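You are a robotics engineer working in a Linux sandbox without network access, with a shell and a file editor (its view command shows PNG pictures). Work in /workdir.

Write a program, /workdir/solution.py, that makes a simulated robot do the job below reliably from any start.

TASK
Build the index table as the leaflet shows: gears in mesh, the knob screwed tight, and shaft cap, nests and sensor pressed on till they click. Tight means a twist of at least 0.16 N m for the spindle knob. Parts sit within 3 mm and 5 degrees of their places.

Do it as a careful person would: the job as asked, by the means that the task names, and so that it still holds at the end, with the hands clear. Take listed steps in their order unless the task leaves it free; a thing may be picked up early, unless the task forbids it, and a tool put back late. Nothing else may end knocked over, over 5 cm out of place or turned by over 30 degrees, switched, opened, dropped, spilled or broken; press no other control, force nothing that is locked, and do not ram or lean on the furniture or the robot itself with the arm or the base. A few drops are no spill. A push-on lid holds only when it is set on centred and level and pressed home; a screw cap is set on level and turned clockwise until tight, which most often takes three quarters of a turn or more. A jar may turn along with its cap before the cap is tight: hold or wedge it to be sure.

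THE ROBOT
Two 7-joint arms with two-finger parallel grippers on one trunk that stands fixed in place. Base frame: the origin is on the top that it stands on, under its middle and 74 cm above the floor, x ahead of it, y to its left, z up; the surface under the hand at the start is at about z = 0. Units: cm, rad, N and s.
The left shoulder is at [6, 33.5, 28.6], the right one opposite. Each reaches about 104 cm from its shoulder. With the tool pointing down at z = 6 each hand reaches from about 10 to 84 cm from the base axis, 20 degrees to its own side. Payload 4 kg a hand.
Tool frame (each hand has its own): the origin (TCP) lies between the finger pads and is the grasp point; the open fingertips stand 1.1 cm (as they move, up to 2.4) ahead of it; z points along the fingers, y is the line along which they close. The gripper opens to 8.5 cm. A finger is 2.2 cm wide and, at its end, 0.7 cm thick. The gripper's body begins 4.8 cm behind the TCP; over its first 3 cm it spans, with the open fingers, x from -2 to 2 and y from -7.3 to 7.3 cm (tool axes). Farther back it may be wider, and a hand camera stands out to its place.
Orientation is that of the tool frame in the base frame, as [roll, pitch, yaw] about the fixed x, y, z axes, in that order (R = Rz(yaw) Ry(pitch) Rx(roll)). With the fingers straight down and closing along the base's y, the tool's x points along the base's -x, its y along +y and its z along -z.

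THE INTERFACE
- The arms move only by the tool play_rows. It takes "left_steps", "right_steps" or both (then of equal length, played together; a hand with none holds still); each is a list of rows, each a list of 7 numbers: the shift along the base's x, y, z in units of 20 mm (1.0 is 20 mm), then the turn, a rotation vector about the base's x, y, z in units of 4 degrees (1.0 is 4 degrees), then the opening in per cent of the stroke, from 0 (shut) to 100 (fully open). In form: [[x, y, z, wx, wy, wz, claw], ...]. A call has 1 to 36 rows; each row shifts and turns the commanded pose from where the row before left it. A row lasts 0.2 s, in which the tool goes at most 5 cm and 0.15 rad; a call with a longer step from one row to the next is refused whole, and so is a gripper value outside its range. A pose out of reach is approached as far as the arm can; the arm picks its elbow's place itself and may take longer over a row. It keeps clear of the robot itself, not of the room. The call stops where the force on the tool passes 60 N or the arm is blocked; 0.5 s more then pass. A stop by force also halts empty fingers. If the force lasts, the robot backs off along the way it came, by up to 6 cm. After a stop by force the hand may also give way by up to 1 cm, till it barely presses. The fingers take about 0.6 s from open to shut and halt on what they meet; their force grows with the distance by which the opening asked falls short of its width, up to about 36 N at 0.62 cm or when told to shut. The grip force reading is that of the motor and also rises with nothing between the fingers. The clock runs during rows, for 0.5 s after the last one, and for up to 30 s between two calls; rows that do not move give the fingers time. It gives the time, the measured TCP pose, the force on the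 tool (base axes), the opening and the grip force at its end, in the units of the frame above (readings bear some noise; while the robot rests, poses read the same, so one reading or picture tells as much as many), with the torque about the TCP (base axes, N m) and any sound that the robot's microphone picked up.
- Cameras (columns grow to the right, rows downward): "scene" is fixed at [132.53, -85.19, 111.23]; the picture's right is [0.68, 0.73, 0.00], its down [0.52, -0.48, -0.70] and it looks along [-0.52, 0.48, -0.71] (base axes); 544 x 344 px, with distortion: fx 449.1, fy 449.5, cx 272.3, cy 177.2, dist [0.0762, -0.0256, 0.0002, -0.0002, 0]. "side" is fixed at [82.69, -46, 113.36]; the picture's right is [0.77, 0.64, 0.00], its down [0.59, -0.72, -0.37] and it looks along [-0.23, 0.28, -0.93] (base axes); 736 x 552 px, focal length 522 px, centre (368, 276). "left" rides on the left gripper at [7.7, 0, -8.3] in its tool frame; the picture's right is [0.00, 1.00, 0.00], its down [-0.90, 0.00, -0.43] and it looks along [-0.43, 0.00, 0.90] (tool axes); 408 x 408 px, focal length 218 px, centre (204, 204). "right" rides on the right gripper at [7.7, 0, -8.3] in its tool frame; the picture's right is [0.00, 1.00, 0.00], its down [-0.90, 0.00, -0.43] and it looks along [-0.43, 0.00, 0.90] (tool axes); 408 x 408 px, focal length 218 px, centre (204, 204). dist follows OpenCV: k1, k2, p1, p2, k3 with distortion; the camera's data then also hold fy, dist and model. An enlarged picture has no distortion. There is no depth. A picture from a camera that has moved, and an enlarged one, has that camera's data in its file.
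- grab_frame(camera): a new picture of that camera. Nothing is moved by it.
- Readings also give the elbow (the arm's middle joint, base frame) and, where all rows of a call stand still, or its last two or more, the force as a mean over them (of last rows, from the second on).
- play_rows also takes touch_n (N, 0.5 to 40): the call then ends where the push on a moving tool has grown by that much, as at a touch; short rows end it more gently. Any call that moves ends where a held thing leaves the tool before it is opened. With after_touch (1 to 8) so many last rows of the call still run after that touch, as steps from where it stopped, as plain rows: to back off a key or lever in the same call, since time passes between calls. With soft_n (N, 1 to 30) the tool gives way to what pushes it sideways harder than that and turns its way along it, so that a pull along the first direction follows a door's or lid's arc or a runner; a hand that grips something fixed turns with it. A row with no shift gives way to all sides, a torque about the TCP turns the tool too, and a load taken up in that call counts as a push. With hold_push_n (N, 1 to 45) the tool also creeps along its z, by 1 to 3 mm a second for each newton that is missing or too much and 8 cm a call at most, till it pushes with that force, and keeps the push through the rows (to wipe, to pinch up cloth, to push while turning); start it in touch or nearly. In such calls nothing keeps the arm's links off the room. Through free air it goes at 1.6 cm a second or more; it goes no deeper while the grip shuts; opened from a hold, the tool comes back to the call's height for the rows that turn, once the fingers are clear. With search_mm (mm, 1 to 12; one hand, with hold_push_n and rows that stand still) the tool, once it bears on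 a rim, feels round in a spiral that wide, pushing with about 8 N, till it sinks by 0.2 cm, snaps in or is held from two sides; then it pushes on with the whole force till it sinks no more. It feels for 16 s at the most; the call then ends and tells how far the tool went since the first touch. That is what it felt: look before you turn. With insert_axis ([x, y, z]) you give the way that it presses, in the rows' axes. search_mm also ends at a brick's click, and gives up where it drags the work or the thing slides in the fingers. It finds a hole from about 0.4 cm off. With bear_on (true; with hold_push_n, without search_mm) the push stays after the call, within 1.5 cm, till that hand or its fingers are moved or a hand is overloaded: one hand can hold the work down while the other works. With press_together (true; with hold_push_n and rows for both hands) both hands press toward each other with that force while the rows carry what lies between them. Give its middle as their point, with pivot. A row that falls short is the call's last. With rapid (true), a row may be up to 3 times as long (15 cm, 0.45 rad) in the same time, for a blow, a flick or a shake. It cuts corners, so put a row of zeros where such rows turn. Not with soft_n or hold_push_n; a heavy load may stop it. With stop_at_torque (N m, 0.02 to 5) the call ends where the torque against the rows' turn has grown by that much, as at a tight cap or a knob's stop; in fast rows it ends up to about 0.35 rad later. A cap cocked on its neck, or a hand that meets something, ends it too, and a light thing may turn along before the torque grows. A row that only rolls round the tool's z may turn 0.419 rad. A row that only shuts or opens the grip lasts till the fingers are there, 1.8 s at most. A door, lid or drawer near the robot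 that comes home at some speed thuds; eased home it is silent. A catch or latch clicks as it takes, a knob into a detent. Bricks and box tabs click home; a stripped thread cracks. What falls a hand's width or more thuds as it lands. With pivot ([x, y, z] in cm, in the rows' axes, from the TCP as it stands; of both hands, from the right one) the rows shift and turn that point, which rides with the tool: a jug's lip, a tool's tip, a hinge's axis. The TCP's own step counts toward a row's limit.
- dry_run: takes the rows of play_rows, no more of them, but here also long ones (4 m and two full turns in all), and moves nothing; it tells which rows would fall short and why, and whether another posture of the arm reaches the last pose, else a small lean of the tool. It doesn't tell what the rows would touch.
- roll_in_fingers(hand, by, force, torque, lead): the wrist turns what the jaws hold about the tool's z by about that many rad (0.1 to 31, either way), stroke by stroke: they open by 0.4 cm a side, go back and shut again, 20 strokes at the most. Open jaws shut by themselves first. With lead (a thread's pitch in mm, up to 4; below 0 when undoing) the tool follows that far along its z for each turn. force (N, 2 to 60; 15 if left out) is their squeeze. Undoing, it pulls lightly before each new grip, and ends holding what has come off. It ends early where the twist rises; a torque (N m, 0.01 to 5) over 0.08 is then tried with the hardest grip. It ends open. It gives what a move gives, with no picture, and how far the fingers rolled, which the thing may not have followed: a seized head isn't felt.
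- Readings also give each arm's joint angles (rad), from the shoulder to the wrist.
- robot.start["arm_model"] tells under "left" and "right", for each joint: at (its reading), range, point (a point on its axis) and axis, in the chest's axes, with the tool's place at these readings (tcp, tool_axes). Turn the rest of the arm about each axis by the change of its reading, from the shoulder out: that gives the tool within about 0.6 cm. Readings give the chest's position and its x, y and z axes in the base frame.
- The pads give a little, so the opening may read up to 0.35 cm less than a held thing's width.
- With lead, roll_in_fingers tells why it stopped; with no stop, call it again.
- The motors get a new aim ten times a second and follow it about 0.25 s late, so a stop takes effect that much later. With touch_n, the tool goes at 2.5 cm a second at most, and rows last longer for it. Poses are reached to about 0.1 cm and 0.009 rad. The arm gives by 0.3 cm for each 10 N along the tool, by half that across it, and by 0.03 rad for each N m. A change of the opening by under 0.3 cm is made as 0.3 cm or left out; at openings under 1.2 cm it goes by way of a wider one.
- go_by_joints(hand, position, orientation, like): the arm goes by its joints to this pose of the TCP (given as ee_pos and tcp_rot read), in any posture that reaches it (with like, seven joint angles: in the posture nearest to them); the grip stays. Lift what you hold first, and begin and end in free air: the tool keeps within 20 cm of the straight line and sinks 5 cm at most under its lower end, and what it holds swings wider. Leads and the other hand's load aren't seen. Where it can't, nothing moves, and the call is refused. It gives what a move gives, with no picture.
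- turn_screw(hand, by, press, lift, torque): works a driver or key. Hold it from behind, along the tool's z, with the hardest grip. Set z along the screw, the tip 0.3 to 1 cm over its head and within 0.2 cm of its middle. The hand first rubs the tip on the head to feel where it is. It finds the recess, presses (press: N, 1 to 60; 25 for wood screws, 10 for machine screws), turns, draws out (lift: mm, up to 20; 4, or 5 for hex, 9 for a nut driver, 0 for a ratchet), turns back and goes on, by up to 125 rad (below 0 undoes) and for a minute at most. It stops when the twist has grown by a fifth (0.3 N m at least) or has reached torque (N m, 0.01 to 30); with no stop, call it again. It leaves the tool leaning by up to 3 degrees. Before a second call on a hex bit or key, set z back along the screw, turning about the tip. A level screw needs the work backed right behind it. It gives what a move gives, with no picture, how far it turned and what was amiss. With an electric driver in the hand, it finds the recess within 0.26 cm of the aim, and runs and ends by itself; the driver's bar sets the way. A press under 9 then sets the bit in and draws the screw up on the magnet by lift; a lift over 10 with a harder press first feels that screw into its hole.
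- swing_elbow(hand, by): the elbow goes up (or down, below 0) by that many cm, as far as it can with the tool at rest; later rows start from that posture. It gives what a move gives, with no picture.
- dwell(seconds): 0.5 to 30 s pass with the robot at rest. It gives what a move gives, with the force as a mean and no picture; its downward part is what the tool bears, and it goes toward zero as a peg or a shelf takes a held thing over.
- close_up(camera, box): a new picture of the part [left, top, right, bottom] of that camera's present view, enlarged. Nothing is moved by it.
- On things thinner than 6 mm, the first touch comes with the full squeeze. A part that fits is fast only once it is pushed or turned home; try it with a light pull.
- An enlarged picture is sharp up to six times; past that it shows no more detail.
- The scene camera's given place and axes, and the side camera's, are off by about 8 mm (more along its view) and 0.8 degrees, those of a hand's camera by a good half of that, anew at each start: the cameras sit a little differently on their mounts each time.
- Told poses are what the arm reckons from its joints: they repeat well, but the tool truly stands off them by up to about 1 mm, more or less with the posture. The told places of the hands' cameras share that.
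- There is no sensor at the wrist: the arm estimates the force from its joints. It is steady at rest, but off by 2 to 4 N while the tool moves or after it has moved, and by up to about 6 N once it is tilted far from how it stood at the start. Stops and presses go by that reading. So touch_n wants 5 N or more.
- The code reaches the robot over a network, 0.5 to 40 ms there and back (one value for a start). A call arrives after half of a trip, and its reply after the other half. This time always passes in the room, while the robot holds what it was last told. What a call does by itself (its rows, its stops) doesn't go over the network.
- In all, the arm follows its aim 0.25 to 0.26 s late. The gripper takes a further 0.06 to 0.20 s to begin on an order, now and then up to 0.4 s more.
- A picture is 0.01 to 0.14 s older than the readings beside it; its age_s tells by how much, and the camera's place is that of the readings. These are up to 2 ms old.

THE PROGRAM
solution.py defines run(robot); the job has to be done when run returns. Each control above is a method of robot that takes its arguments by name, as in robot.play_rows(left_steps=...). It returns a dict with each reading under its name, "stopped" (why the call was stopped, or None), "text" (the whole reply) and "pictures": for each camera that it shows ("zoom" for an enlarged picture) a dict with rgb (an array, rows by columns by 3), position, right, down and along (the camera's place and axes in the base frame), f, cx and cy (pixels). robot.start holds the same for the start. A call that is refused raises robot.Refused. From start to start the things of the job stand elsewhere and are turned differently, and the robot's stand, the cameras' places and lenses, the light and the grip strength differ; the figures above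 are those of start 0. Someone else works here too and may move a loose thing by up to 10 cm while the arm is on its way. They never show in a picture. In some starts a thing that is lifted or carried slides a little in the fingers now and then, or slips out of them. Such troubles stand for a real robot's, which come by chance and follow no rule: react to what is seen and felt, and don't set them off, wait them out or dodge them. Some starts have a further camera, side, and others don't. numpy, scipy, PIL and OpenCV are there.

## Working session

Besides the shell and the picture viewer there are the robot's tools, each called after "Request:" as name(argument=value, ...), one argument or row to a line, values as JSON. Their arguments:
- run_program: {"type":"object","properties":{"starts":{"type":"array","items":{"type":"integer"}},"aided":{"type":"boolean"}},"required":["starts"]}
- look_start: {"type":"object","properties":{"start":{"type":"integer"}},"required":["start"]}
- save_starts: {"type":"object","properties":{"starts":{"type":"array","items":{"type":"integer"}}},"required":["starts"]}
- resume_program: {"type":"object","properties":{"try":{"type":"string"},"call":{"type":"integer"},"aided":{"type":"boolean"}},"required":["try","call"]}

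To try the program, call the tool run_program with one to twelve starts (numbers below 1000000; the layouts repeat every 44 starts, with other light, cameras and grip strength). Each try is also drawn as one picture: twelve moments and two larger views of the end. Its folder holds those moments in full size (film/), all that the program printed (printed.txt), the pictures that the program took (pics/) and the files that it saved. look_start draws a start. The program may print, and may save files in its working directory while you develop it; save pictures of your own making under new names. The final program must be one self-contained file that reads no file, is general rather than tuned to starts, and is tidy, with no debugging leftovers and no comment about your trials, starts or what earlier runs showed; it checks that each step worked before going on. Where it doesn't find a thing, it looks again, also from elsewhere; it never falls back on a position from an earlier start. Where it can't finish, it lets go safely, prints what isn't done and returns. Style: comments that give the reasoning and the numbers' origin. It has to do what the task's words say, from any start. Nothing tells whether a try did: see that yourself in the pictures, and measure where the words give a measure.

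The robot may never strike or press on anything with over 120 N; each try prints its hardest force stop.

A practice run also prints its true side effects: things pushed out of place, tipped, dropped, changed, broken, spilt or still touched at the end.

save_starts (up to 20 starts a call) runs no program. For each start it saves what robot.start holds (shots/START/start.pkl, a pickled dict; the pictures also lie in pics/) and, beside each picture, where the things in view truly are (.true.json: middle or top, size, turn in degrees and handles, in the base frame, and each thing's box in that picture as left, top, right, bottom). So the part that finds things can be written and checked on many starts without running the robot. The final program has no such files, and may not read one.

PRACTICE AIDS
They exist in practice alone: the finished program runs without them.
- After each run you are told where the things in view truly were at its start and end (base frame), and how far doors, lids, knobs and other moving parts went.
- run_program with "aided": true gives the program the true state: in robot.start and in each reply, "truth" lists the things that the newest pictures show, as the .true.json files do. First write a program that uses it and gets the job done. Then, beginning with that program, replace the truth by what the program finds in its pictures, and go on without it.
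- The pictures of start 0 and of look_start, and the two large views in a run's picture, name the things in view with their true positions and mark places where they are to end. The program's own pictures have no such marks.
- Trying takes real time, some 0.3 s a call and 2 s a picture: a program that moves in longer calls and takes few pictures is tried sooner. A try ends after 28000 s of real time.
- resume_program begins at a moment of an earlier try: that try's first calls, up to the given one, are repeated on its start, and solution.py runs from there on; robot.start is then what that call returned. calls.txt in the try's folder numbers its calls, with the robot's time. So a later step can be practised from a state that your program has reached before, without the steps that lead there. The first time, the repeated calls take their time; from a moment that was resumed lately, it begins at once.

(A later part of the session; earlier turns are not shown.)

```bash
cd /workdir; cat src/10_head* src/20_vision*
```

```text
"""Builds the index table in the leaflet's order: bearing, large gear, small gear, shaft cap,
index disc, collar, spindle knob, four nests, position sensor.

The bolted base plate and the leaflet are found in the first pictures. Each hand camera is then
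calibrated on the plate, because its told place is some 5 mm off and the parts fit with 0.4 mm
of play. Parts are found and measured by fitting their known edges to enlarged pictures. A part
is set on with the fingers straight down; one that no arm can take so is first moved, with the
fingers leaning, to a free spot. Lengths are in cm, angles in rad, forces in N.
"""
import re
from dataclasses import dataclass, field
from functools import lru_cache, partial
from itertools import product

import cv2
import numpy as np
from scipy.optimize import least_squares
from scipy.sparse.csgraph import dijkstra
from scipy.spatial.transform import Rotation

UP = np.array([0.0, 0.0, 1.0])


class Trouble(Exception):
    """A step did not work out."""


class Refusal(Trouble):
    """The robot would not make a move."""


class Missing(Trouble):
    """A part is nowhere to be seen."""


class Cramped(Trouble):
    """No hand gets to a place with the room that it is to keep."""


def report(trouble):
    print(f"Note: {trouble}.")


# ---------------------------------------------------------------- geometry

def spin(axis, angle):
    """Rotation matrices about a unit axis, for one angle or an array of them."""
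    x, y, z = axis
    cross = np.array([[0.0, -z, y], [z, 0.0, -x], [-y, x, 0.0]])
    angle = np.asarray(angle, float)[..., None, None]
    return np.eye(3) + np.sin(angle) * cross + (1 - np.cos(angle)) * (cross @ cross)


def wrap(angle, period=2 * np.pi):
    return (angle + period / 2) % period - period / 2


def norm(vectors):
    return np.linalg.norm(vectors, axis=-1)


def grid(*axes):
    return np.stack(np.meshgrid(*axes, indexing="ij"), -1).reshape(-1, len(axes))


def span(half, step):
    return np.arange(-round(half / step), round(half / step) + 1) * step


@dataclass
class Pose:
    at: np.ndarray
    axes: np.ndarray = field(default_factory=lambda: np.eye(3))

    @staticmethod
    def flat(x, y, z=0.0, yaw=0.0):
        return Pose(np.array([x, y, z], float), spin(UP, yaw))

    def __call__(self, points):
        return np.asarray(points, float) @ self.axes.T + self.at

    def __mul__(self, other):
        return Pose(self(other.at), self.axes @ other.axes)

    def inverse(self):
        return Pose(-self.at @ self.axes, self.axes.T)

    def moved(self, shift, turn=(0, 0, 0)):
        """Shifted, and turned about its own origin, both in the outer frame's axes."""
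        return Pose(self.at + shift, Rotation.from_rotvec(turn).as_matrix() @ self.axes)

    def spun(self, angles):
        return [self * Pose.flat(0, 0, 0, angle) for angle in angles]

    @property
    def yaw(self):
        """Of a thing on its side, the heading of its own z."""
        if abs(self.axes[2, 2]) < 0.7:
            return np.arctan2(self.axes[1, 2], self.axes[0, 2])
        return np.arctan2(-self.axes[0, 1], self.axes[1, 1])

    @property
    def tilt(self):
        return np.arccos(np.clip(self.axes[2, 2], -1, 1))


def fingers_down(heading, lean=0.0):
    """Tool axes with the hand camera looking toward the heading. A lean above 0 swings the
    fingertips that way and the camera down; the fingers always close along a level line."""
    return spin(UP, heading) @ spin((0, 1, 0), -np.asarray(lean)) @ np.diag([-1.0, 1.0, -1.0])


def box(low, high):
    """A convex solid as rows of (outward normal, offset)."""
    return np.c_[np.vstack([np.eye(3), -np.eye(3)]), np.r_[high, -np.array(low, float)]]


def placed_solid(solid, pose):
    normals = solid[:, :3] @ pose.axes.T
    return np.c_[normals, solid[:, 3] + normals @ pose.at]


# ---------------------------------------------------------------- what the things look like
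# A wire is a set of samples on a thing's sharp edges: for each its point, its tangent and the
# direction from which it can be seen. All sizes were measured in calibrated close-ups.

def ring(radius, z, centre=(0, 0), outward=0.0, upward=1.0):
    angle = np.linspace(0, 2 * np.pi, int(np.clip(24 * radius, 16, 72)), endpoint=False)
    out = np.c_[np.cos(angle), np.sin(angle), 0 * angle]
    return np.stack([radius * out + [*centre, z], np.cross(UP, out), outward * out + upward * UP], 1)


def line(start, end, count, facing=UP):
    start, along = np.array(start, float), np.subtract(end, start)
    points = start + along * ((np.arange(count) + 1) / (count + 1))[:, None]
    return np.stack(np.broadcast_arrays(points, along / norm(along), np.array(facing, float)), 1)


def outline(corners, z, count):
    return np.vstack([line((*a, z), (*b, z), count) for a, b in zip(corners, np.roll(corners, -1, 0))])


def square(half, z):
    return outline(half * np.array([(1, 1), (-1, 1), (-1, -1), (1, -1)]), z, 8)


def flanks(radius, low, high, eye):
    """The outline of a cylinder round the z axis as seen from the eye."""
    middle, half = np.arctan2(eye[1], eye[0]), np.arccos(min(radius / norm(eye[:2]), 1))
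    feet = [spin(UP, middle + side * half)[:, 0] * radius for side in (1, -1)]
    return np.vstack([line(foot + low * UP, foot + high * UP, 10, eye * (1, 1, 0)) for foot in feet])


def placed_wire(wire, pose):
    moved = wire @ pose.axes.T
    moved[:, 0] += pose.at
    return moved


def teeth(count, flank, z, first, samples):
    """Both flanks of each tooth; flank lists (radius, half width) from the root to the tip."""
    tooth = np.vstack([line((r0, side * w0, z), (r1, side * w1, z), samples)
                       for side in (1, -1) for (r0, w0), (r1, w1) in zip(flank, flank[1:])])
    return np.vstack([tooth @ spin(UP, first + 2 * np.pi * k / count).T for k in range(count)])


LARGE_TEETH, SMALL_TEETH = 44, 14
PEGS = np.array([(5.3, 0.0), (0.0, 5.3), (-5.3, 0.0), (0.0, -5.3)])
SHAFT = (7.3, 0.0)      # in the plate's frame: origin under the spindle, x toward the short shaft
STUD = (-7.5, -6.0)
PLATE_TOP, SPINDLE_TOP, SHAFT_TOP, STUD_TOP = 3.0, 11.6, 6.05, 4.52
PLATE_CORNERS = np.array([(-9.25, -7.73), (12.23, -7.73), (12.23, 7.73), (-9.25, 7.73)])
BENCH_LOW, BENCH_HIGH = np.array([-61.5, -33.5]), np.array([68.5, 46.5])
PLATE_MARKS = np.vstack([
    *(ring(0.34, 3.04, screw) for screw in [(-8.3, 6.8), (11.3, 6.8), (11.3, -6.8)]),
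    ring(1.18, 3.76, SHAFT, -1, 0), ring(1.18, PLATE_TOP, SHAFT, 1, 0),
    ring(0.3, SHAFT_TOP, SHAFT), ring(0.5, STUD_TOP, STUD), ring(0.3, SPINDLE_TOP)])
PLATE_WIRE = np.vstack([outline(PLATE_CORNERS, PLATE_TOP, 20), PLATE_MARKS])
SPINDLE_WIRE = np.vstack([ring(0.3, SPINDLE_TOP), ring(0.595, 10.39, outward=1, upward=0.2)])
PLATE_SOLIDS = [box((-9.5, -8, -1), (12.5, 8, PLATE_TOP)), box((-11.7, -3.3, -1), (14.7, 3.3, 0.6)),
                box((5.4, 7, -1), (9.2, 14, 3.6))]      # body, feet, motor
PLATE_POSTS = [(0, 0, 0.6, SPINDLE_TOP), (*SHAFT, 0.4, SHAFT_TOP), (*SHAFT, 1.2, 3.8),
               (*STUD, 0.6, STUD_TOP), (*STUD, 1.2, 3.5)]       # x, y, radius, top
WALLS = [np.array([[1, 0, 0, BENCH_LOW[0] - 2]]), np.array([[0, -1, 0, -BENCH_HIGH[1] - 2]])]

# The leaflet is a board 42 wide that leans back by 19.3 over a height of 26.5.
LEAFLET_CORNERS = np.array([(-21, -9.65, 0), (21, -9.65, 0), (21, 9.0, 26.5), (-21, 9.0, 26.5)])
LEAFLET_FRONT = np.array([0, -26.5, 18.65]) / np.hypot(26.5, 18.65)
LEAFLET_SOLID = np.vstack([box((-21, -9.65, -1), (21, 9.65, 26.5)),
                           [*LEAFLET_FRONT, LEAFLET_FRONT @ LEAFLET_CORNERS[0]]])
LEAFLET_WIRE = np.vstack([line(a, b, 30, LEAFLET_FRONT)
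                          for a, b in zip(LEAFLET_CORNERS, np.roll(LEAFLET_CORNERS, -1, 0))])

# Colours as the (lowest, highest) log ratios red : green and blue : green, counted from the
# bench top's own; that takes out each camera's brightness and colour cast.
COLOURS = {"grey": ((0.14, -0.06), (0.40, 0.32)), "yellow": ((0.15, -2.5), (0.65, -0.13)),
           "red": ((0.55, -0.6), (3.0, 0.4)), "blue": ((-2.5, 0.36), (0.08, 1.3)),
           "teal": ((-2.5, 0.03), (-0.08, 0.30)), "bench": ((-0.1, -0.1), (0.1, 0.08)),
           "room": ((-0.9, -2.5), (0.12, -0.25))}


SURE = 0.6      # the share of a wire on edges from which a fit is believed
ON_SIDE, UPSIDE_DOWN = np.pi / 2, np.pi


@dataclass(frozen=True, eq=False)
class Kind:
    name: str
    colour: str
    wire: np.ndarray
    body: tuple             # stacked cylinders as (radius, top), from the foot up
    width: float            # where the fingers take it
    floor: float            # the fingertips stay above this height
    period: float = 0.0     # turn after which it looks the same; 0 for a round part
    count: int = 1
    hidden: tuple = ()      # the further edges that show once it has fallen over; the wide parts don't

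    @property
    def radius(self):
        return self.body[0][0]

    @property
    def height(self):
        return self.body[-1][1]

    @property
    def reach(self):
        return np.hypot(self.radius, self.height / 2)

    def all_round(self, eye):
        """Its wire from any side."""
        return np.vstack([self.wire, *self.hidden, flanks(self.width / 2, 0.2, self.height - 0.2, eye)])

    def resting(self, spot, yaw=0.0, tilt=0.0):
        """Its pose with the middle over a spot: upright, on its side or upside down."""
        axes = spin(UP, yaw) @ spin((0, 1, 0), tilt)
        lift = self.radius if tilt == ON_SIDE else self.height / 2
        return Pose(spot + lift * UP - self.height / 2 * axes[:, 2], axes)


def peg_wire(eye):
    """A peg of the disc, in the frame of the nest that goes on it."""
    return np.vstack([ring(0.3, 0.73), flanks(0.39, 0.1, 0.6, eye)])


def underside(*radii):
    return np.vstack([ring(radius, 0.0, upward=-1) for radius in radii])


def hoop(radius, z):
    """An edge round a part's side."""
    return ring(radius, z, outward=1, upward=0)


BEARING = Kind("bearing", "grey", np.vstack([ring(r, 1.0) for r in (1.8, 1.44, 0.945, 0.72)]),
               ((1.8, 1.0),), 3.6, 0.0, hidden=(underside(1.8, 1.44, 0.945, 0.72), hoop(1.8, 0.0), hoop(1.8, 1.0)))
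LARGE_GEAR = Kind("large gear", "grey", np.vstack([
    teeth(LARGE_TEETH, [(5.2, 0.25), (5.5, 0.17), (5.75, 0.08)], 0.9, np.pi / LARGE_TEETH, 1),
    ring(1.7, 3.1, outward=0.6), square(1.0, 5.1), ring(0.65, 5.1)]),
    ((5.75, 0.9), (1.7, 3.1), (1.42, 5.1)), 3.4, 1.1, np.pi / 2)
SMALL_GEAR = Kind("small gear", "yellow", np.vstack([
    teeth(SMALL_TEETH, [(1.45, 0.176), (1.75, 0.17), (2.01, 0.065)], 1.4, 0.0, 2), ring(0.44, 1.4)]),
    ((2.0, 1.4),), 4.0, 0.0, 2 * np.pi / SMALL_TEETH, hidden=(underside(0.44), hoop(1.9, 0.0), hoop(1.9, 1.4)))
CAP = Kind("shaft cap", "blue", np.vstack([
    ring(0.75, 1.4), ring(0.9, 1.25, outward=1), ring(0.9, 0.0, outward=1, upward=-0.1)]),
    ((0.9, 1.4),), 1.8, 0.0, hidden=(underside(0.9, 0.5),))
PEG_TOPS = np.vstack([ring(0.3, 1.53, peg) for peg in PEGS])
DISC = Kind("index disc", "red", np.vstack([ring(7.5, 0.78), ring(2.06, 2.3), square(1.046, 2.3), PEG_TOPS]),
    ((7.5, 0.8), (2.06, 2.3)), 4.1, 0.8, np.pi / 2)
COLLAR = Kind("collar", "yellow", np.vstack([ring(1.6, 1.05), ring(0.72, 1.05), ring(0.64, 0.97, outward=-1)]),
              ((1.6, 1.05),), 3.2, 0.0, hidden=(underside(1.6, 0.72), hoop(1.6, 0.0), hoop(1.6, 1.05)))
KNOB = Kind("spindle knob", "grey", np.vstack([ring(1.4, 1.9), ring(1.59, 1.7, outward=1)]),
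            ((1.6, 1.9),), 3.2, 0.0, hidden=(underside(1.6, 0.6), hoop(1.6, 0.0), hoop(1.6, 1.3)))
NEST = Kind("nest", "grey", np.vstack([ring(2.0, 1.8), ring(1.68, 1.8), ring(0.43, 0.72, outward=-1)]),
            ((2.0, 1.8),), 4.0, 0.0, count=4, hidden=(underside(2.0, 0.43), hoop(2.0, 0.0), hoop(2.0, 1.8)))
SENSOR = Kind("position sensor", "teal", np.vstack([
    ring(0.75, 4.6), ring(0.9, 4.45, outward=1), ring(0.9, 3.35, outward=1, upward=-0.1),
    ring(1.0, 1.0, outward=1, upward=0), ring(1.0, 0.0, outward=1, upward=-0.1)]),
    ((1.0, 4.6),), 1.8, 2.0, hidden=(underside(1.0, 0.6),))
KINDS = [BEARING, LARGE_GEAR, SMALL_GEAR, CAP, DISC, COLLAR, KNOB, NEST, SENSOR]


@dataclass(eq=False)
class Part:
    kind: Kind
    pose: Pose

    @property
    def middle(self):
        return self.pose(self.kind.height / 2 * UP)

    @property
    def tilt(self):
        """0, ON_SIDE or UPSIDE_DOWN, whichever is nearest."""
        return ON_SIDE * round(self.pose.tilt / ON_SIDE)

    @property
    def spot(self):
        """The point under its middle of what it rests on."""
        return self.middle - (self.kind.radius if self.tilt == ON_SIDE else self.kind.height / 2) * UP

    @property
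    def wire(self):
        return self.kind.all_round if self.tilt else self.kind.wire

    def face(self):
        """Points on its upper side that have the colour of its kind."""
        radius, top = self.kind.body[0]
        if self.tilt == ON_SIDE:
            return self.pose(line(0.75 * top * UP, 0.95 * top * UP, 8)[:, 0]) + 0.8 * radius * UP
        return self.pose(ring(0.65 * radius, 0.0 if self.tilt else top)[:, 0])

    def posts(self):
        """Upright cylinders (x, y, radius, top) that enclose it."""
        if self.tilt:
            return [(*self.middle[:2], self.kind.reach, 2 * self.middle[2] - self.spot[2])]
        return [(*self.pose.at[:2], radius, self.pose.at[2] + top) for radius, top in self.kind.body]

    def balls(self):
        """Balls (x, y, z, radius) that enclose it; a wide part gets rings of small ones."""
        radius = self.kind.radius
        if radius < 3:
            return np.array([[*self.middle, self.kind.reach]])
        rims = np.vstack([ring(radius - 1, 0.5)[::4, 0], ring(radius - 3.2, 0.5)[::8, 0]])
        return np.vstack([np.c_[self.pose(rims), np.full(len(rims), 1.4)], [*self.middle, 3.0]])


@dataclass(eq=False)
class Seat:
    """Where a part belongs, in the plate's frame, and the top of the post that it goes on."""
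    kind: Kind
    home: Pose      # with the table square to the plate
    post_top: float

    def pose(self, turn):
        """With the table turned."""
        if self.kind is SMALL_GEAR:
            return self.home * Pose.flat(0, 0, 0, -turn * LARGE_TEETH / SMALL_TEETH)
        return Pose.flat(0, 0, 0, turn * (self.kind in (LARGE_GEAR, DISC, NEST))) * self.home


# The leaflet's steps; each height is that of the shoulder or the part that it rests on.
GEAR_SEAT, DISC_SEAT = Seat(LARGE_GEAR, Pose.flat(0, 0, 4.0), SPINDLE_TOP), Seat(DISC, Pose.flat(0, 0, 7.1), SPINDLE_TOP)
NEST_SEATS = [Seat(NEST, Pose.flat(*peg, 7.9), 8.65) for peg in PEGS]
SEATS = [Seat(BEARING, Pose.flat(0, 0, PLATE_TOP), SPINDLE_TOP), GEAR_SEAT,
         Seat(SMALL_GEAR, Pose.flat(*SHAFT, 3.8), SHAFT_TOP), Seat(CAP, Pose.flat(*SHAFT, 5.3), SHAFT_TOP), DISC_SEAT,
         Seat(COLLAR, Pose.flat(0, 0, 9.4), SPINDLE_TOP), Seat(KNOB, Pose.flat(0, 0, 10.45), SPINDLE_TOP),
         *NEST_SEATS, Seat(SENSOR, Pose.flat(*STUD, 3.5), STUD_TOP)]

# ---------------------------------------------------------------- pictures
< truncated lines 351-427 >
... open_pixels(self, z, balls=None, solids=None):
        """The pixels whose sight reaches down to the height z; worked out on a coarser raster."""
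        columns, rows = (np.linspace(1, n - 2, n // 3) for n in self.size)
        points = self.ground(grid(rows, columns)[:, ::-1], z)
        free = in_sight(self.pose.at, points, self.balls if balls is None else balls, solids or self.solids)
        free = free.reshape(len(rows), -1)
        return cv2.resize(free.astype(np.uint8), tuple(map(int, self.size))) > 0

    def place(self, wire, pose):
        """A wire at a pose. One with flanks is given as a function of the eye's place."""
        return placed_wire(wire(pose.inverse()(self.pose.at)) if callable(wire) else wire, pose)

    def shown(self, wire):
        """Which samples of a placed wire face this camera, unhidden."""
        return ((wire[:, 2] * (self.pose.at - wire[:, 0])).sum(1) > 0) & self.sees(wire[:, 0])

    def across(self, wire):
        """The samples' pixels, and the picture's unit vectors along and across their edges."""
        pixels = self.pixel(wire[:, 0])
        along = self.pixel(wire[:, 0] + 0.01 * wire[:, 1]) - pixels
        along /= norm(along)[:, None] + 1e-9
        return pixels, along, along[:, ::-1] * (1, -1)

    def edges(self, wire, reach):
        """For each sample the nearby edge across it, within reach pixels: its pixel, its normal
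        and whether there is one. Colour edges count as much as those of brightness."""
        pixels, along, normal = self.across(wire)
        steps = span(reach + 1, 0.5)
        profile = 0
        for side in (-1.5, 0, 1.5):
            spots = (pixels + side * along)[:, None] + steps[:, None] * normal[:, None]
            spots = np.clip(spots, -9, 9999).astype(np.float32)
            profile = profile + cv2.remap(self.smooth, spots[..., 0], spots[..., 1], cv2.INTER_CUBIC) / 3
        slope = norm(profile[:, 2:] - profile[:, :-2])
        middle, steps = slope[:, 1:-1], steps[2:-2]
        peaks = (middle >= slope[:, 2:]) & (middle > slope[:, :-2]) & (middle > 2.5)    # above the grain
        worth = peaks * np.sqrt(middle) * np.exp(-0.7 * (steps / reach) ** 2)
        best, each = worth.argmax(1), np.arange(len(wire))
        before, peak, after = (slope[each, best + k] for k in range(3))
        offset = steps[best] + 0.25 * (before - after) / np.minimum(before - 2 * peak + after, -1e-6)
        found = (worth.max(1) > 0) & self.inside(pixels, reach + 2)
        return pixels + np.where(found, offset, 0)[:, None] * normal, normal, found

    def support(self, wire, pose):
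        """The share of a wire's visible samples that lie on an edge: grain alone gives about 0.2,
        a true fit over 0.7. Where both sides of a sample are black, a missing edge tells little."""
        wire = self.place(wire, pose)
        wire = wire[self.shown(wire)]
        if len(wire) < 8:
            return 0.0
        pixels, normal, found = self.edges(wire, 4)
        hits = found & (norm(pixels - self.pixel(wire[:, 0])) < 1.0)
        sides = (self.pixel(wire[:, 0]) + np.multiply.outer((-4, 4), normal)).astype(np.float32)
        lit = cv2.remap(self.smooth, sides[..., 0], sides[..., 1], cv2.INTER_LINEAR).max((0, 2)) > DARK
        return hits.sum() / np.where(hits | lit, 1, 0.3).sum()

    def search(self, wire, guesses, half, step, axes=np.eye(3)[:2]):
        """The best pose on rasters round the guesses, shifted along two axes."""
        return self.scan(wire, guesses, grid(*(span(each, step) for each in np.broadcast_to(half, 2))) @ axes, step)

    def scan(self, wire, guesses, shifts, step):
        """Of the guesses with any of the shifts, which lie a step apart, the pose whose samples
        meet the most contrast across their edges and not along them."""
        sigma = max(0.6 * step * self.scale(guesses[0].at), 0.6)
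        blurred = cv2.GaussianBlur(self.smooth, (0, 0), sigma)
        gx, gy = (cv2.Sobel(blurred, -1, *order) * np.hypot(sigma, 1) / 8 for order in ((1, 0), (0, 1)))
        # Doubled angles make an edge's two polarities alike; 3 grey levels is a faint edge.
        power = (gx ** 2 + gy ** 2).sum(-1)
        weight = 1 / (power + 3 * np.sqrt(power) + 1)
        cos2, sin2 = (gx ** 2 - gy ** 2).sum(-1) * weight, (2 * gx * gy).sum(-1) * weight
        field_ = np.pad(cos2 + 1j * sin2, 1)
        best = (-np.inf, guesses[0])
        for guess in guesses:
            placed = self.place(wire, guess)
            placed = placed[self.shown(placed)]
            if len(placed) < 8:
                continue
            normal = self.across(placed)[2] @ (1, -1j)
            pixels = np.clip(self.pixel(placed[:, 0] + shifts[:, None]), -1, self.size).round().astype(int) + 1
            score = (field_[pixels[..., 1], pixels[..., 0]] * normal ** 2).real.mean(1)
            if score.max() > best[0]:
                best = (score.max(), guess.moved(shifts[score.argmax()]))
        return best[1]

    def refine(self, wire, pose, spread, frame=np.eye(3)):
        """A pose fitted to the edges. spread is how far it may be off: a shift, then a turn, in
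        the frame's axes. A robust loss drops samples that caught a shadow or a glint."""
        spread, values = np.array(spread, float), np.zeros(6)

        def moved(trial):
            return pose.moved(frame @ trial[:3], frame @ trial[3:])

        for reach in (5, 3, 2):
            placed = self.place(wire, moved(values))
            pixels, normal, found = self.edges(placed, reach)
            use = found & self.shown(placed)
            points = moved(values).inverse()(placed[use, 0])

            def misfit(trial):
                errors = ((self.pixel(moved(trial)(points)) - pixels[use]) * normal[use]).sum(1) * 4 / reach
                return np.r_[np.sign(errors) * np.sqrt(np.log1p(errors ** 2)), trial / spread]

            values = least_squares(misfit, values, x_scale=spread, max_nfev=12).x
        return moved(values)


def in_sight(eye, points, balls, solids):
    """Whether the lines from the eye to the points miss all balls (x, y, z, radius) and solids."""
    rays = points - eye
    length = norm(rays)
    rays = (rays / length[:, None]).astype(np.float32)
    centres = (balls[:, :3] - eye).astype(np.float32)
    outside = (centres ** 2).sum(1) - balls[:, 3] ** 2
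    ahead = rays @ centres[outside > 0].T
    free = ~((ahead > np.sqrt(outside[outside > 0])) & (ahead < length[:, None] + balls[outside > 0, 3])).any(1)
    for solid in solids:
        rate = rays @ solid[:, :3].T
        meets = (solid[:, 3] - solid[:, :3] @ eye) / np.where(np.abs(rate) < 1e-9, 1e-9, rate)
        enters, leaves = np.where(rate < 0, meets, 0).max(1), np.where(rate >= 0, meets, np.inf).min(1)
        free &= ~((enters < leaves) & (enters < length - 0.3))
    return free


def match_upright(view, kind, guess, half):
    """An upright part's pose on the level of the guess and within half of it."""
    pose, turns = guess, (0.0,)
    if kind is SMALL_GEAR:
        turns = np.arange(6) * kind.period / 6
    if kind is LARGE_GEAR:      # its teeth first, then the tooth that the square points at
        pitch = 2 * np.pi / LARGE_TEETH
        pose = view.search(np.vstack([ring(5.4, 0.9), kind.wire[-56:]]), [pose], half, 0.25)
        pose = view.search(kind.wire, pose.spun(np.arange(6) * pitch / 6), min(half, 0.7), 0.1)
        pose = view.search(square(1.0, 5.1), pose.spun(np.arange(LARGE_TEETH // 4) * pitch), 0.2, 0.1)
        half, turns = 0.2, span(pitch / 6, pitch / 6)
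    if kind is DISC:            # its rim first, then the turn of the pegs and the square
        pose = view.search(ring(7.5, 0.78), [pose], half, 0.2)
        half, turns = 0.3, np.arange(60) * kind.period / 60
    pose = view.search(kind.wire, pose.spun(turns), half, 0.1)
    return view.refine(kind.wire, pose, (0.3, 0.3, FIXED, FIXED, FIXED, 0.1 if kind.period else FIXED))


def match_fallen(view, kind, guess, half):
    """The pose of a part on its side or upside down like the guess, within half of it and half a radian."""
    spot, tilt = Part(kind, guess).spot, Part(kind, guess).tilt
    for half, step, turn in ((half, 0.15, 0.5), (0.2, 0.05, 0.1)):
        yaws = guess.yaw + span(turn * (tilt == ON_SIDE), turn / 4)
        guess = view.search(kind.all_round, [kind.resting(spot, yaw, tilt) for yaw in yaws], half, step)
        spot = Part(kind, guess).spot
    return view.refine(kind.all_round, guess, (0.1, 0.1, FIXED, FIXED, FIXED, 0.05 if tilt == ON_SIDE else FIXED))


def likeness(view, part):
    """How well a part fits the picture: 0 if its colour is wrong."""
    coloured = view.sample(view.coloured(part.kind.colour), part.face()).mean() > 0.4
    return coloured * view.support(part.wire, part.pose)


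def match_part(view, guess, half):
    """A part like the guess as the picture shows it, and how well it fits."""
    part = Part(guess.kind, (match_fallen if guess.tilt else match_upright)(view, guess.kind, guess.pose, half))
    return part, likeness(view, part)


def match_seated(view, guess):
    """A part on its post, where it may be caught up to 2.2 too high, and how well it fits."""
    kind = guess.kind
    poses = guess.pose.spun(span(min(kind.period / 2, 0.23), 0.1 / kind.radius))
    pose = view.scan(kind.wire, poses, grid(span(0.1, 0.1), span(0.1, 0.1), np.arange(-0.3, 2.3, 0.1)), 0.07)
    pose = view.refine(kind.wire, pose, (0.05, 0.05, 0.2, FIXED, FIXED, 0.05 if kind.period else FIXED))
    return Part(kind, pose), likeness(view, Part(kind, pose))


def match_table(view, plate, filled):
    """The table's turn from the plate's axes, and how well that fits. The large gear tells it or,
    once the disc hides that, the pegs and the nests on them."""
    if DISC_SEAT in filled:
        nests = [placed_wire(NEST.wire, seat.home) for seat in filled if seat.kind is NEST]
        wire = np.vstack([placed_wire(PEG_TOPS, DISC_SEAT.home), *nests])
        pose = view.search(wire, plate.spun(span(np.pi, 0.015)), 0.1, 0.1)
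        pose = view.refine(wire, pose, (0.05, 0.05, 0.1, FIXED, FIXED, 0.05))
    else:
        wire, pose = LARGE_GEAR.wire, match_upright(view, LARGE_GEAR, plate * GEAR_SEAT.home, 0.1)
    return wrap(pose.yaw - plate.yaw), view.support(wire, pose)


def match_held(view, tool, held):
    """A held part's pose in the tool's frame, and how well it fits. Between the pads it can slide
    by about 1, tip, and roll a little. A slide along the line of sight only changes its size in
    the picture, so several distances are tried; the nearer a fit is to the known hold, the likelier."""
    kind, expected, sideways = held.kind, tool * held.pose, tool.axes[:, 1]
    sight = tool(held.middle) - view.pose.at
    plane = np.array([sight, np.cross(sight, sideways)]) / norm(sight)

    def search(pose, half, step, tip):
        tipped = [pose.moved(0 * UP, angle * sideways) for angle in span(tip, min(2 * step / kind.reach, tip / 2))]
        rolls = span(0.3 / kind.reach * bool(kind.period), step / kind.reach)
        return view.search(kind.wire, [each for guess in tipped for each in guess.spun(rolls)], half, step, plane)

    coarse = max(0.025 * kind.reach, 0.07)
    starts = [search(expected.moved(farther * plane[0]), (0, 1.2), coarse, 0.35) for farther in span(1.2, 0.4)]
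    spread = (0.2, 0.05, 0.1, 0.005, 0.05, 0.1 if kind.period else FIXED)
    fits = [view.refine(kind.wire, search(start, (0.15, 0.15), 0.4 * coarse, 0.04), spread, tool.axes)
            for start in [expected] + starts]
    pose = max(fits, key=lambda pose: view.support(kind.wire, pose) - 0.15 * np.tanh(3 * norm(pose.at - expected.at)))
    return tool.inverse() * pose, view.support(kind.wire, pose)


def match_plate(view, guess):
    """The plate's pose in a hand camera's picture. The camera may be 1 nearer or farther than
    told, and a wire of the wrong size catches on the chamfers, so several distances are tried."""
    rough, fits = view.search(PLATE_WIRE, guess.spun(span(0.09, 0.015)), 3.5, 0.35), []
    for farther in span(1.0, 0.5):
        pose = view.search(PLATE_WIRE, rough.moved(farther * view.pose.axes[:, 2]).spun(span(0.03, 0.006)), 0.8, 0.1)
        fits.append(view.refine(PLATE_WIRE, pose, (0.5, 0.5, 0.5, 0.02, 0.02, 0.03)))
    return max(fits, key=partial(view.support, PLATE_WIRE))


def find_plate(views):
    """The plate's pose, to about 2 cm, from wide pictures: a grey rectangle with bench top round
    it, bolted at a known place on a bench of known outline, which also tells front from back."""
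    cells = span(160, 1.0)
    bench_evidence = plate_evidence = 0
    for view in views:
        floor = np.c_[grid(cells, cells), np.zeros(len(cells) ** 2)]
        bench, clear = view.coloured("bench").astype(np.float32), view.open_pixels(0)
        bench_evidence = bench_evidence + view.sample(clear * (bench - view.coloured("room")), floor)
        plate_evidence = plate_evidence + view.sample(clear * (view.coloured("grey") - bench), floor + PLATE_TOP * UP)
    maps = [np.clip(e, -1.5, 1.5).reshape(len(cells), -1).astype(np.float32)
            for e in (bench_evidence, plate_evidence)]
    offsets = grid(span(90, 1.0), span(90, 1.0))
    best = (-np.inf, None)
    for yaw in np.radians(np.arange(0, 360, 2.0)):
        local, score = offsets @ spin(UP, yaw)[:2, :2], 0
        for evidence, low, high, band in ((maps[0], BENCH_LOW, BENCH_HIGH, 6), (maps[1], *PLATE_CORNERS[::2], 4)):
            depth = np.minimum(local - low, high - local).min(1)
            pattern = (np.sign(depth) * (np.abs(depth) < band)).reshape(181, 181).astype(np.float32)
            score = score + cv2.matchTemplate(evidence, pattern / np.abs(pattern).sum(), cv2.TM_CCORR)
        if score.max() > best[0]:
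            x, y = np.unravel_index(score.argmax(), score.shape)
            best = (score.max(), Pose.flat(cells[x + 90], cells[y + 90], 0, yaw))
    return best[1], best[0]


def find_leaflet(views, plate):
    """The leaflet's pose, on the half of the bench behind the plate: a board without any green,
    with the green of the bench or the wall all round its edge."""
    centre = LEAFLET_CORNERS.mean(0)
    edge = LEAFLET_WIRE[::3, 0]
    outward = np.cross(LEAFLET_WIRE[::3, 1], LEAFLET_FRONT)
    points = np.vstack([edge - 1.2 * outward, (edge + centre) / 2, edge + 1.2 * outward])
    signs = np.repeat([1, 0.5, -1], len(edge))
    paper = [view.open_pixels(0) * np.where(view.coloured("bench") | view.coloured("room"), -1, 1) for view in views]
    shifts = np.c_[grid(span(45, 1.0), np.arange(15, 42, 1.0)), np.zeros(91 * 27)]
    best = (-np.inf, None)
    for yaw in span(0.6, 0.04):
        spots = plate(points @ spin(UP, yaw).T + shifts[:, None])
        score = sum(view.sample(image, spots) @ signs for view, image in zip(views, paper)) / np.abs(signs).sum()
        if score.max() > best[0]:
            best = (score.max(), plate * Pose.flat(*shifts[score.argmax()], yaw))
    return best[1], best[0]
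```

```bash
cd /workdir; sed -n 1,80p src/20_vision.py; cat src/30_body.py
```

```text
# ---------------------------------------------------------------- pictures

FIXED = 1e-4    # the spread of a parameter that is known
DARK = 14       # under this grey level the grain drowns most edges


class View:
    """A picture with its camera. mount corrects the camera's told place: a shift and a rotation
    vector in the camera's own axes. balls and solids are what may stand in the line of sight."""

    def __init__(self, picture, mount=np.zeros(6), balls=np.zeros((0, 4)), solids=(), bench_tint=None):
        self.rgb, self.balls, self.solids = np.asarray(picture["rgb"]), balls, list(solids)
        u, _, vt = np.linalg.svd(np.array([picture["right"], picture["down"], picture["along"]]).T)
        self.told = Pose(np.array(picture["position"], float), u @ vt)
        self.focal = np.array([picture["f"], picture.get("fy", picture["f"])])
        self.centre = np.array([picture["cx"], picture["cy"]]) - 0.5     # pixel centres are whole numbers
        self.radial = picture.get("dist", (0.0, 0.0))[:2]
        self.size = np.array(self.rgb.shape[1::-1])
        self.smooth = cv2.GaussianBlur(self.rgb.astype(np.float32), (0, 0), 0.9)
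        self.mount(mount)
        # The offset of 6 grey levels keeps the grain of dark pixels from passing for colour.
        logs = np.log(cv2.GaussianBlur(self.smooth, (0, 0), 0.6) + 6)
        tint = logs[..., ::2] - logs[..., 1:2]
        if bench_tint is None:
            # The bench top is the picture's main pale green: (-0.25, -0.16), give or take 0.15 of cast.
            lit = tint[logs[..., 1] > np.log(40)][::5]
            trials = grid(span(0.3, 0.02), span(0.3, 0.02)) + (-0.25, -0.16)
            counts = np.array([(norm(lit[::9] - trial) < 0.04).sum() for trial in trials])
            bench_tint = trials[np.argmax((counts + 1) * np.exp(-(norm(trials - trials.mean(0)) / 0.2) ** 2))]
        self.bench_tint, self.tint = bench_tint, tint - bench_tint

    def balance(self, bench_pixels):
        offset = np.median(self.tint[bench_pixels], 0)
        self.bench_tint, self.tint = self.bench_tint + offset, self.tint - offset

    def mount(self, mount):
        self.pose = self.told * Pose(mount[:3], Rotation.from_rotvec(mount[3:]).as_matrix())

    def _bulge(self, plane):
        r2 = np.minimum((plane ** 2).sum(-1, keepdims=True), 1.5)
        return 1 + self.radial[0] * r2 + self.radial[1] * r2 ** 2

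    def pixel(self, points):
        local = (points - self.pose.at) @ self.pose.axes
        plane = local[..., :2] / np.maximum(local[..., 2:], 1e-3)
        return (plane * self._bulge(plane) if any(self.radial) else plane) * self.focal + self.centre

    def ray(self, pixels):
        plane = bent = (pixels - self.centre) / self.focal
        for _ in range(4 * any(self.radial)):
            plane = bent / self._bulge(plane)
        rays = np.concatenate([plane, np.ones_like(plane[..., :1])], -1) @ self.pose.axes.T
        return rays / norm(rays)[..., None]

    def ground(self, pixels, z):
        rays = self.ray(pixels)
        return self.pose.at + rays * (z - self.pose.at[2]) / np.minimum(rays[..., 2:], -1e-3)

    def scale(self, point):
        """Pixels to the cm at a point."""
        return self.focal[0] / max((point - self.pose.at) @ self.pose.axes[:, 2], 1.0)

    def inside(self, pixels, border=0):
        return ((pixels >= border) & (pixels <= self.size - 1 - border)).all(-1)

    def sees(self, points):
        return self.inside(self.pixel(points), 3) & in_sight(self.pose.at, points, self.balls, self.solids)

    def coloured(self, colour):
        low, high = COLOURS[colour]
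        return ((self.tint > low) & (self.tint < high)).all(-1)

    def sample(self, image, points):
        """The image's values at the points' pixels, 0 outside the picture."""
        pixels = np.clip(self.pixel(points), -1, self.size).round().astype(int) + 1
        return np.pad(image, 1)[pixels[..., 1], pixels[..., 0]]

    def open_pixels(self, z, balls=None, solids=None):
        """The pixels whose sight reaches down to the height z; worked out on a coarser raster."""
        columns, rows = (np.linspace(1, n - 2, n // 3) for n in self.size)
# ---------------------------------------------------------------- the robot's shape and reach

CAMERA = Pose(np.array([7.7, 0.0, -8.3]), np.array([[0, 1, 0], [-0.9026, 0, -0.4304], [-0.4304, 0, 0.9026]]).T)
FULL_GAP = 8.5

# The trunk as balls (x, y, z, radius): its foot, the clamp on it and the pole that leans back.
TRUNK = np.array([(0, 0, 2.2, 5.5), (0, 0, 6, 5.0), *((x, 0, 11, 3.8) for x in (0, -4, -8)),
                  *((x, y, 10.8, 2.0) for x in (3.7, 6.2) for y in (-1.3, 1.3)),
                  *((-0.29 * (z - 12), 0, z, 3.2) for z in range(14, 90, 4))], float)

# The arm as (link, height with the arm stretched upright, radius); the joints' housings are the thick spots.
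ARM_BALLS = np.array([(0, 3, 4.3), (0, 8, 5.2), (0, 13, 5.0), (0, 18, 5.2), (0, 23, 6.2), (0, 28.6, 7.4),
                      (1, 35, 6.8), (1, 42, 5.8), (2, 49.6, 5.2), (2, 57, 5.8), (2, 64, 6.8), (2, 70.7, 7.6),
                      (3, 77, 6.6), (3, 84, 5.2), (4, 91.5, 4.6), (4, 97, 5.4), (4, 102.1, 6.4),
                      (5, 107, 5.4), (5, 112, 4.2), (6, 116.5, 4.2), (6, 121, 4.2), (6, 124.5, 3.9)])
COLUMN, FOREARM, WRIST = 7, 14, 17      # where these begin among the balls; the column all but stands still


def tip_ahead(gap):
    """How far the fingertips stand ahead of the TCP: they swing on links 5.7 long, from 1.1 ahead
    when open to 2.4 when shut."""
    return 1.1 + 0.93 * (np.sqrt(5.7 ** 2 - (gap / 2 - 0.5) ** 2) - 4.3)


def hand_balls(gap):
    """The hand in the tool's frame: the wrist's module, the camera and the fingers' links, which
    are the first twelve, then the pads."""
    tip, half = tip_ahead(gap), gap / 2
    balls = [(5.6, y, -15.3, 2.3) for y in (-3, 0, 3)] + [(8.6, 0, -9.8, 2.4)]
    for side in (1, -1):
        balls += [(0, side * 3.6, -7.5, 2.5), (0, side * (3.2 + 0.5 * half), tip - 7.4, 2.1),
                  (0, side * (2.0 + 0.8 * half), tip - 5.4, 2.0), (0, side * (half + 1.3), tip - 3.6, 1.6)]
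    for side, x in grid((1, -1), (-0.7, 0, 0.7)):
        balls += [(x, side * (half + 0.9), tip - back, 0.8) for back in (2.4, 1.5)]
        balls += [(x, side * (half + 0.4), tip - 0.45, 0.45)]
    return np.array(balls)


class Chain:
    """An arm's kinematics, from the told model turned back to all joints at 0."""

    def __init__(self, start, side):
        model = start["arm_model"][side]
        chest = Pose(np.array(start["chest position"], float), np.array(start["chest axes"], float).T)
        self.axis = np.array(model["axis"]) @ chest.axes.T
        self.axis /= norm(self.axis)[:, None]
        self.point, self.limits = chest(model["point"]), np.array(model["range"])
        turns, shifts = (part[0] for part in self.links(-np.array([model["at"]])))
        self.axis = np.einsum("kij,kj->ki", turns, self.axis)
        self.point = np.einsum("kij,kj->ki", turns, self.point) + shifts
        self.tool = Pose(shifts[6], turns[6]) * chest * Pose(np.array(model["tcp"]), np.array(model["tool_axes"]).T)
        self.shoulder = np.r_[self.point[0, :2], self.point[1, 2]]

    def links(self, joints):
        turn, shift, turns, shifts = np.eye(3)[None], np.zeros((1, 3)), [], []
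        for axis, point, angle in zip(self.axis, self.point, joints.T):
            own = spin(axis, angle)
            shift = shift + np.einsum("nij,nj->ni", turn, point - own @ point)
            turn = turn @ own
            turns.append(turn)
            shifts.append(shift)
        return np.stack(turns, 1), np.stack(shifts, 1)

    def forward(self, joints):
        turns, shifts = self.links(np.atleast_2d(joints))
        return turns[:, 6] @ self.tool.at + shifts[:, 6], turns[:, 6] @ self.tool.axes

    def inverse(self, places, axes):
        """Joints for tool poses, and which poses are in reach. The third joint is kept at 0, so
        the elbow stands straight above the line from shoulder to wrist: clear of things on the
        bench and of the walls. A closed form, then Newton steps for the links' small offsets."""
        places, axes = np.broadcast_arrays(np.reshape(places, (-1, 3, 1)), np.reshape(axes, (-1, 3, 3)))
        places = places[..., 0]
        upper, fore = np.diff(self.point[[1, 3, 5], 2])
        wrist = places - (self.tool.at[2] - self.point[5, 2]) * axes[:, :, 2] - self.shoulder
        q = np.zeros((len(wrist), 7))
        bend = ((wrist ** 2).sum(1) - upper ** 2 - fore ** 2) / (2 * upper * fore)
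        q[:, 0] = np.arctan2(wrist[:, 1], wrist[:, 0])
        q[:, 3] = np.arccos(np.clip(bend, -1, 0.99))
        q[:, 1] = (np.arctan2(norm(wrist[:, :2]), wrist[:, 2])
                   - np.arctan2(fore * np.sin(q[:, 3]), upper + fore * np.cos(q[:, 3])))
        rest = (spin(UP, q[:, 0]) @ spin((0, 1, 0), q[:, 1] + q[:, 3])).transpose(0, 2, 1) @ axes @ self.tool.axes.T
        way = np.where(rest[:, 0, 2] >= 0, 1, -1)
        q[:, 4] = np.arctan2(way * rest[:, 1, 2], way * rest[:, 0, 2])
        q[:, 5] = way * np.arccos(np.clip(rest[:, 2, 2], -1, 1))
        q[:, 6] = np.arctan2(way * rest[:, 2, 1], -way * rest[:, 2, 0])
        q *= np.sign(self.axis[:, 1] + self.axis[:, 2])
        for _ in range(4):
            turns, shifts = self.links(q)
            tip = turns[:, 6] @ self.tool.at + shifts[:, 6]
            left = axes @ (turns[:, 6] @ self.tool.axes).transpose(0, 2, 1)
            error = np.c_[places - tip, 15 * (left - left.transpose(0, 2, 1))[:, (2, 0, 1), (1, 2, 0)]]
            about = np.einsum("nkij,kj->nki", turns, self.axis)
            through = np.einsum("nkij,kj->nki", turns, self.point) + shifts
            effect = np.concatenate([np.cross(about, tip[:, None] - through), 30 * about], 2)
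            effect[:, 2] = 0
            step = effect @ np.linalg.solve(effect.transpose(0, 2, 1) @ effect + 0.5 * np.eye(6), error[..., None])
            q += np.clip(step[..., 0], -0.3, 0.3)
        # A nearly straight elbow or wrist makes small tool moves into large joint moves.
        straight = (np.abs(q[:, 5]) < 0.2) & ((np.abs(q[:, 4]) > 0.5) | (np.abs(q[:, 1]) < 0.4))
        usable = (self.slack(q) > 0.08) & (q[:, 3] > 0.3) & ~straight
        return q, (norm(error) < 0.1) & usable

    def slack(self, joints):
        return np.minimum(joints - self.limits[:, 0], self.limits[:, 1] - joints).min(-1)

    def balls(self, joints, in_tool):
        """Balls round the arm, and those given in the tool's frame, for each set of joints."""
        turns, shifts = self.links(np.atleast_2d(joints))
        link = np.r_[ARM_BALLS[:, 0].astype(int), np.full(len(in_tool), 6)]
        upright = np.vstack([self.point[0] * (1, 1, 0) + ARM_BALLS[:, 1:2] * UP, self.tool(in_tool[:, :3])])
        centres = np.einsum("nkij,kj->nki", turns[:, link], upright) + shifts[:, link]
        radii = np.broadcast_to(np.r_[ARM_BALLS[:, 2], in_tool[:, 3]], centres.shape[:2])
        return np.dstack([centres, radii])
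```

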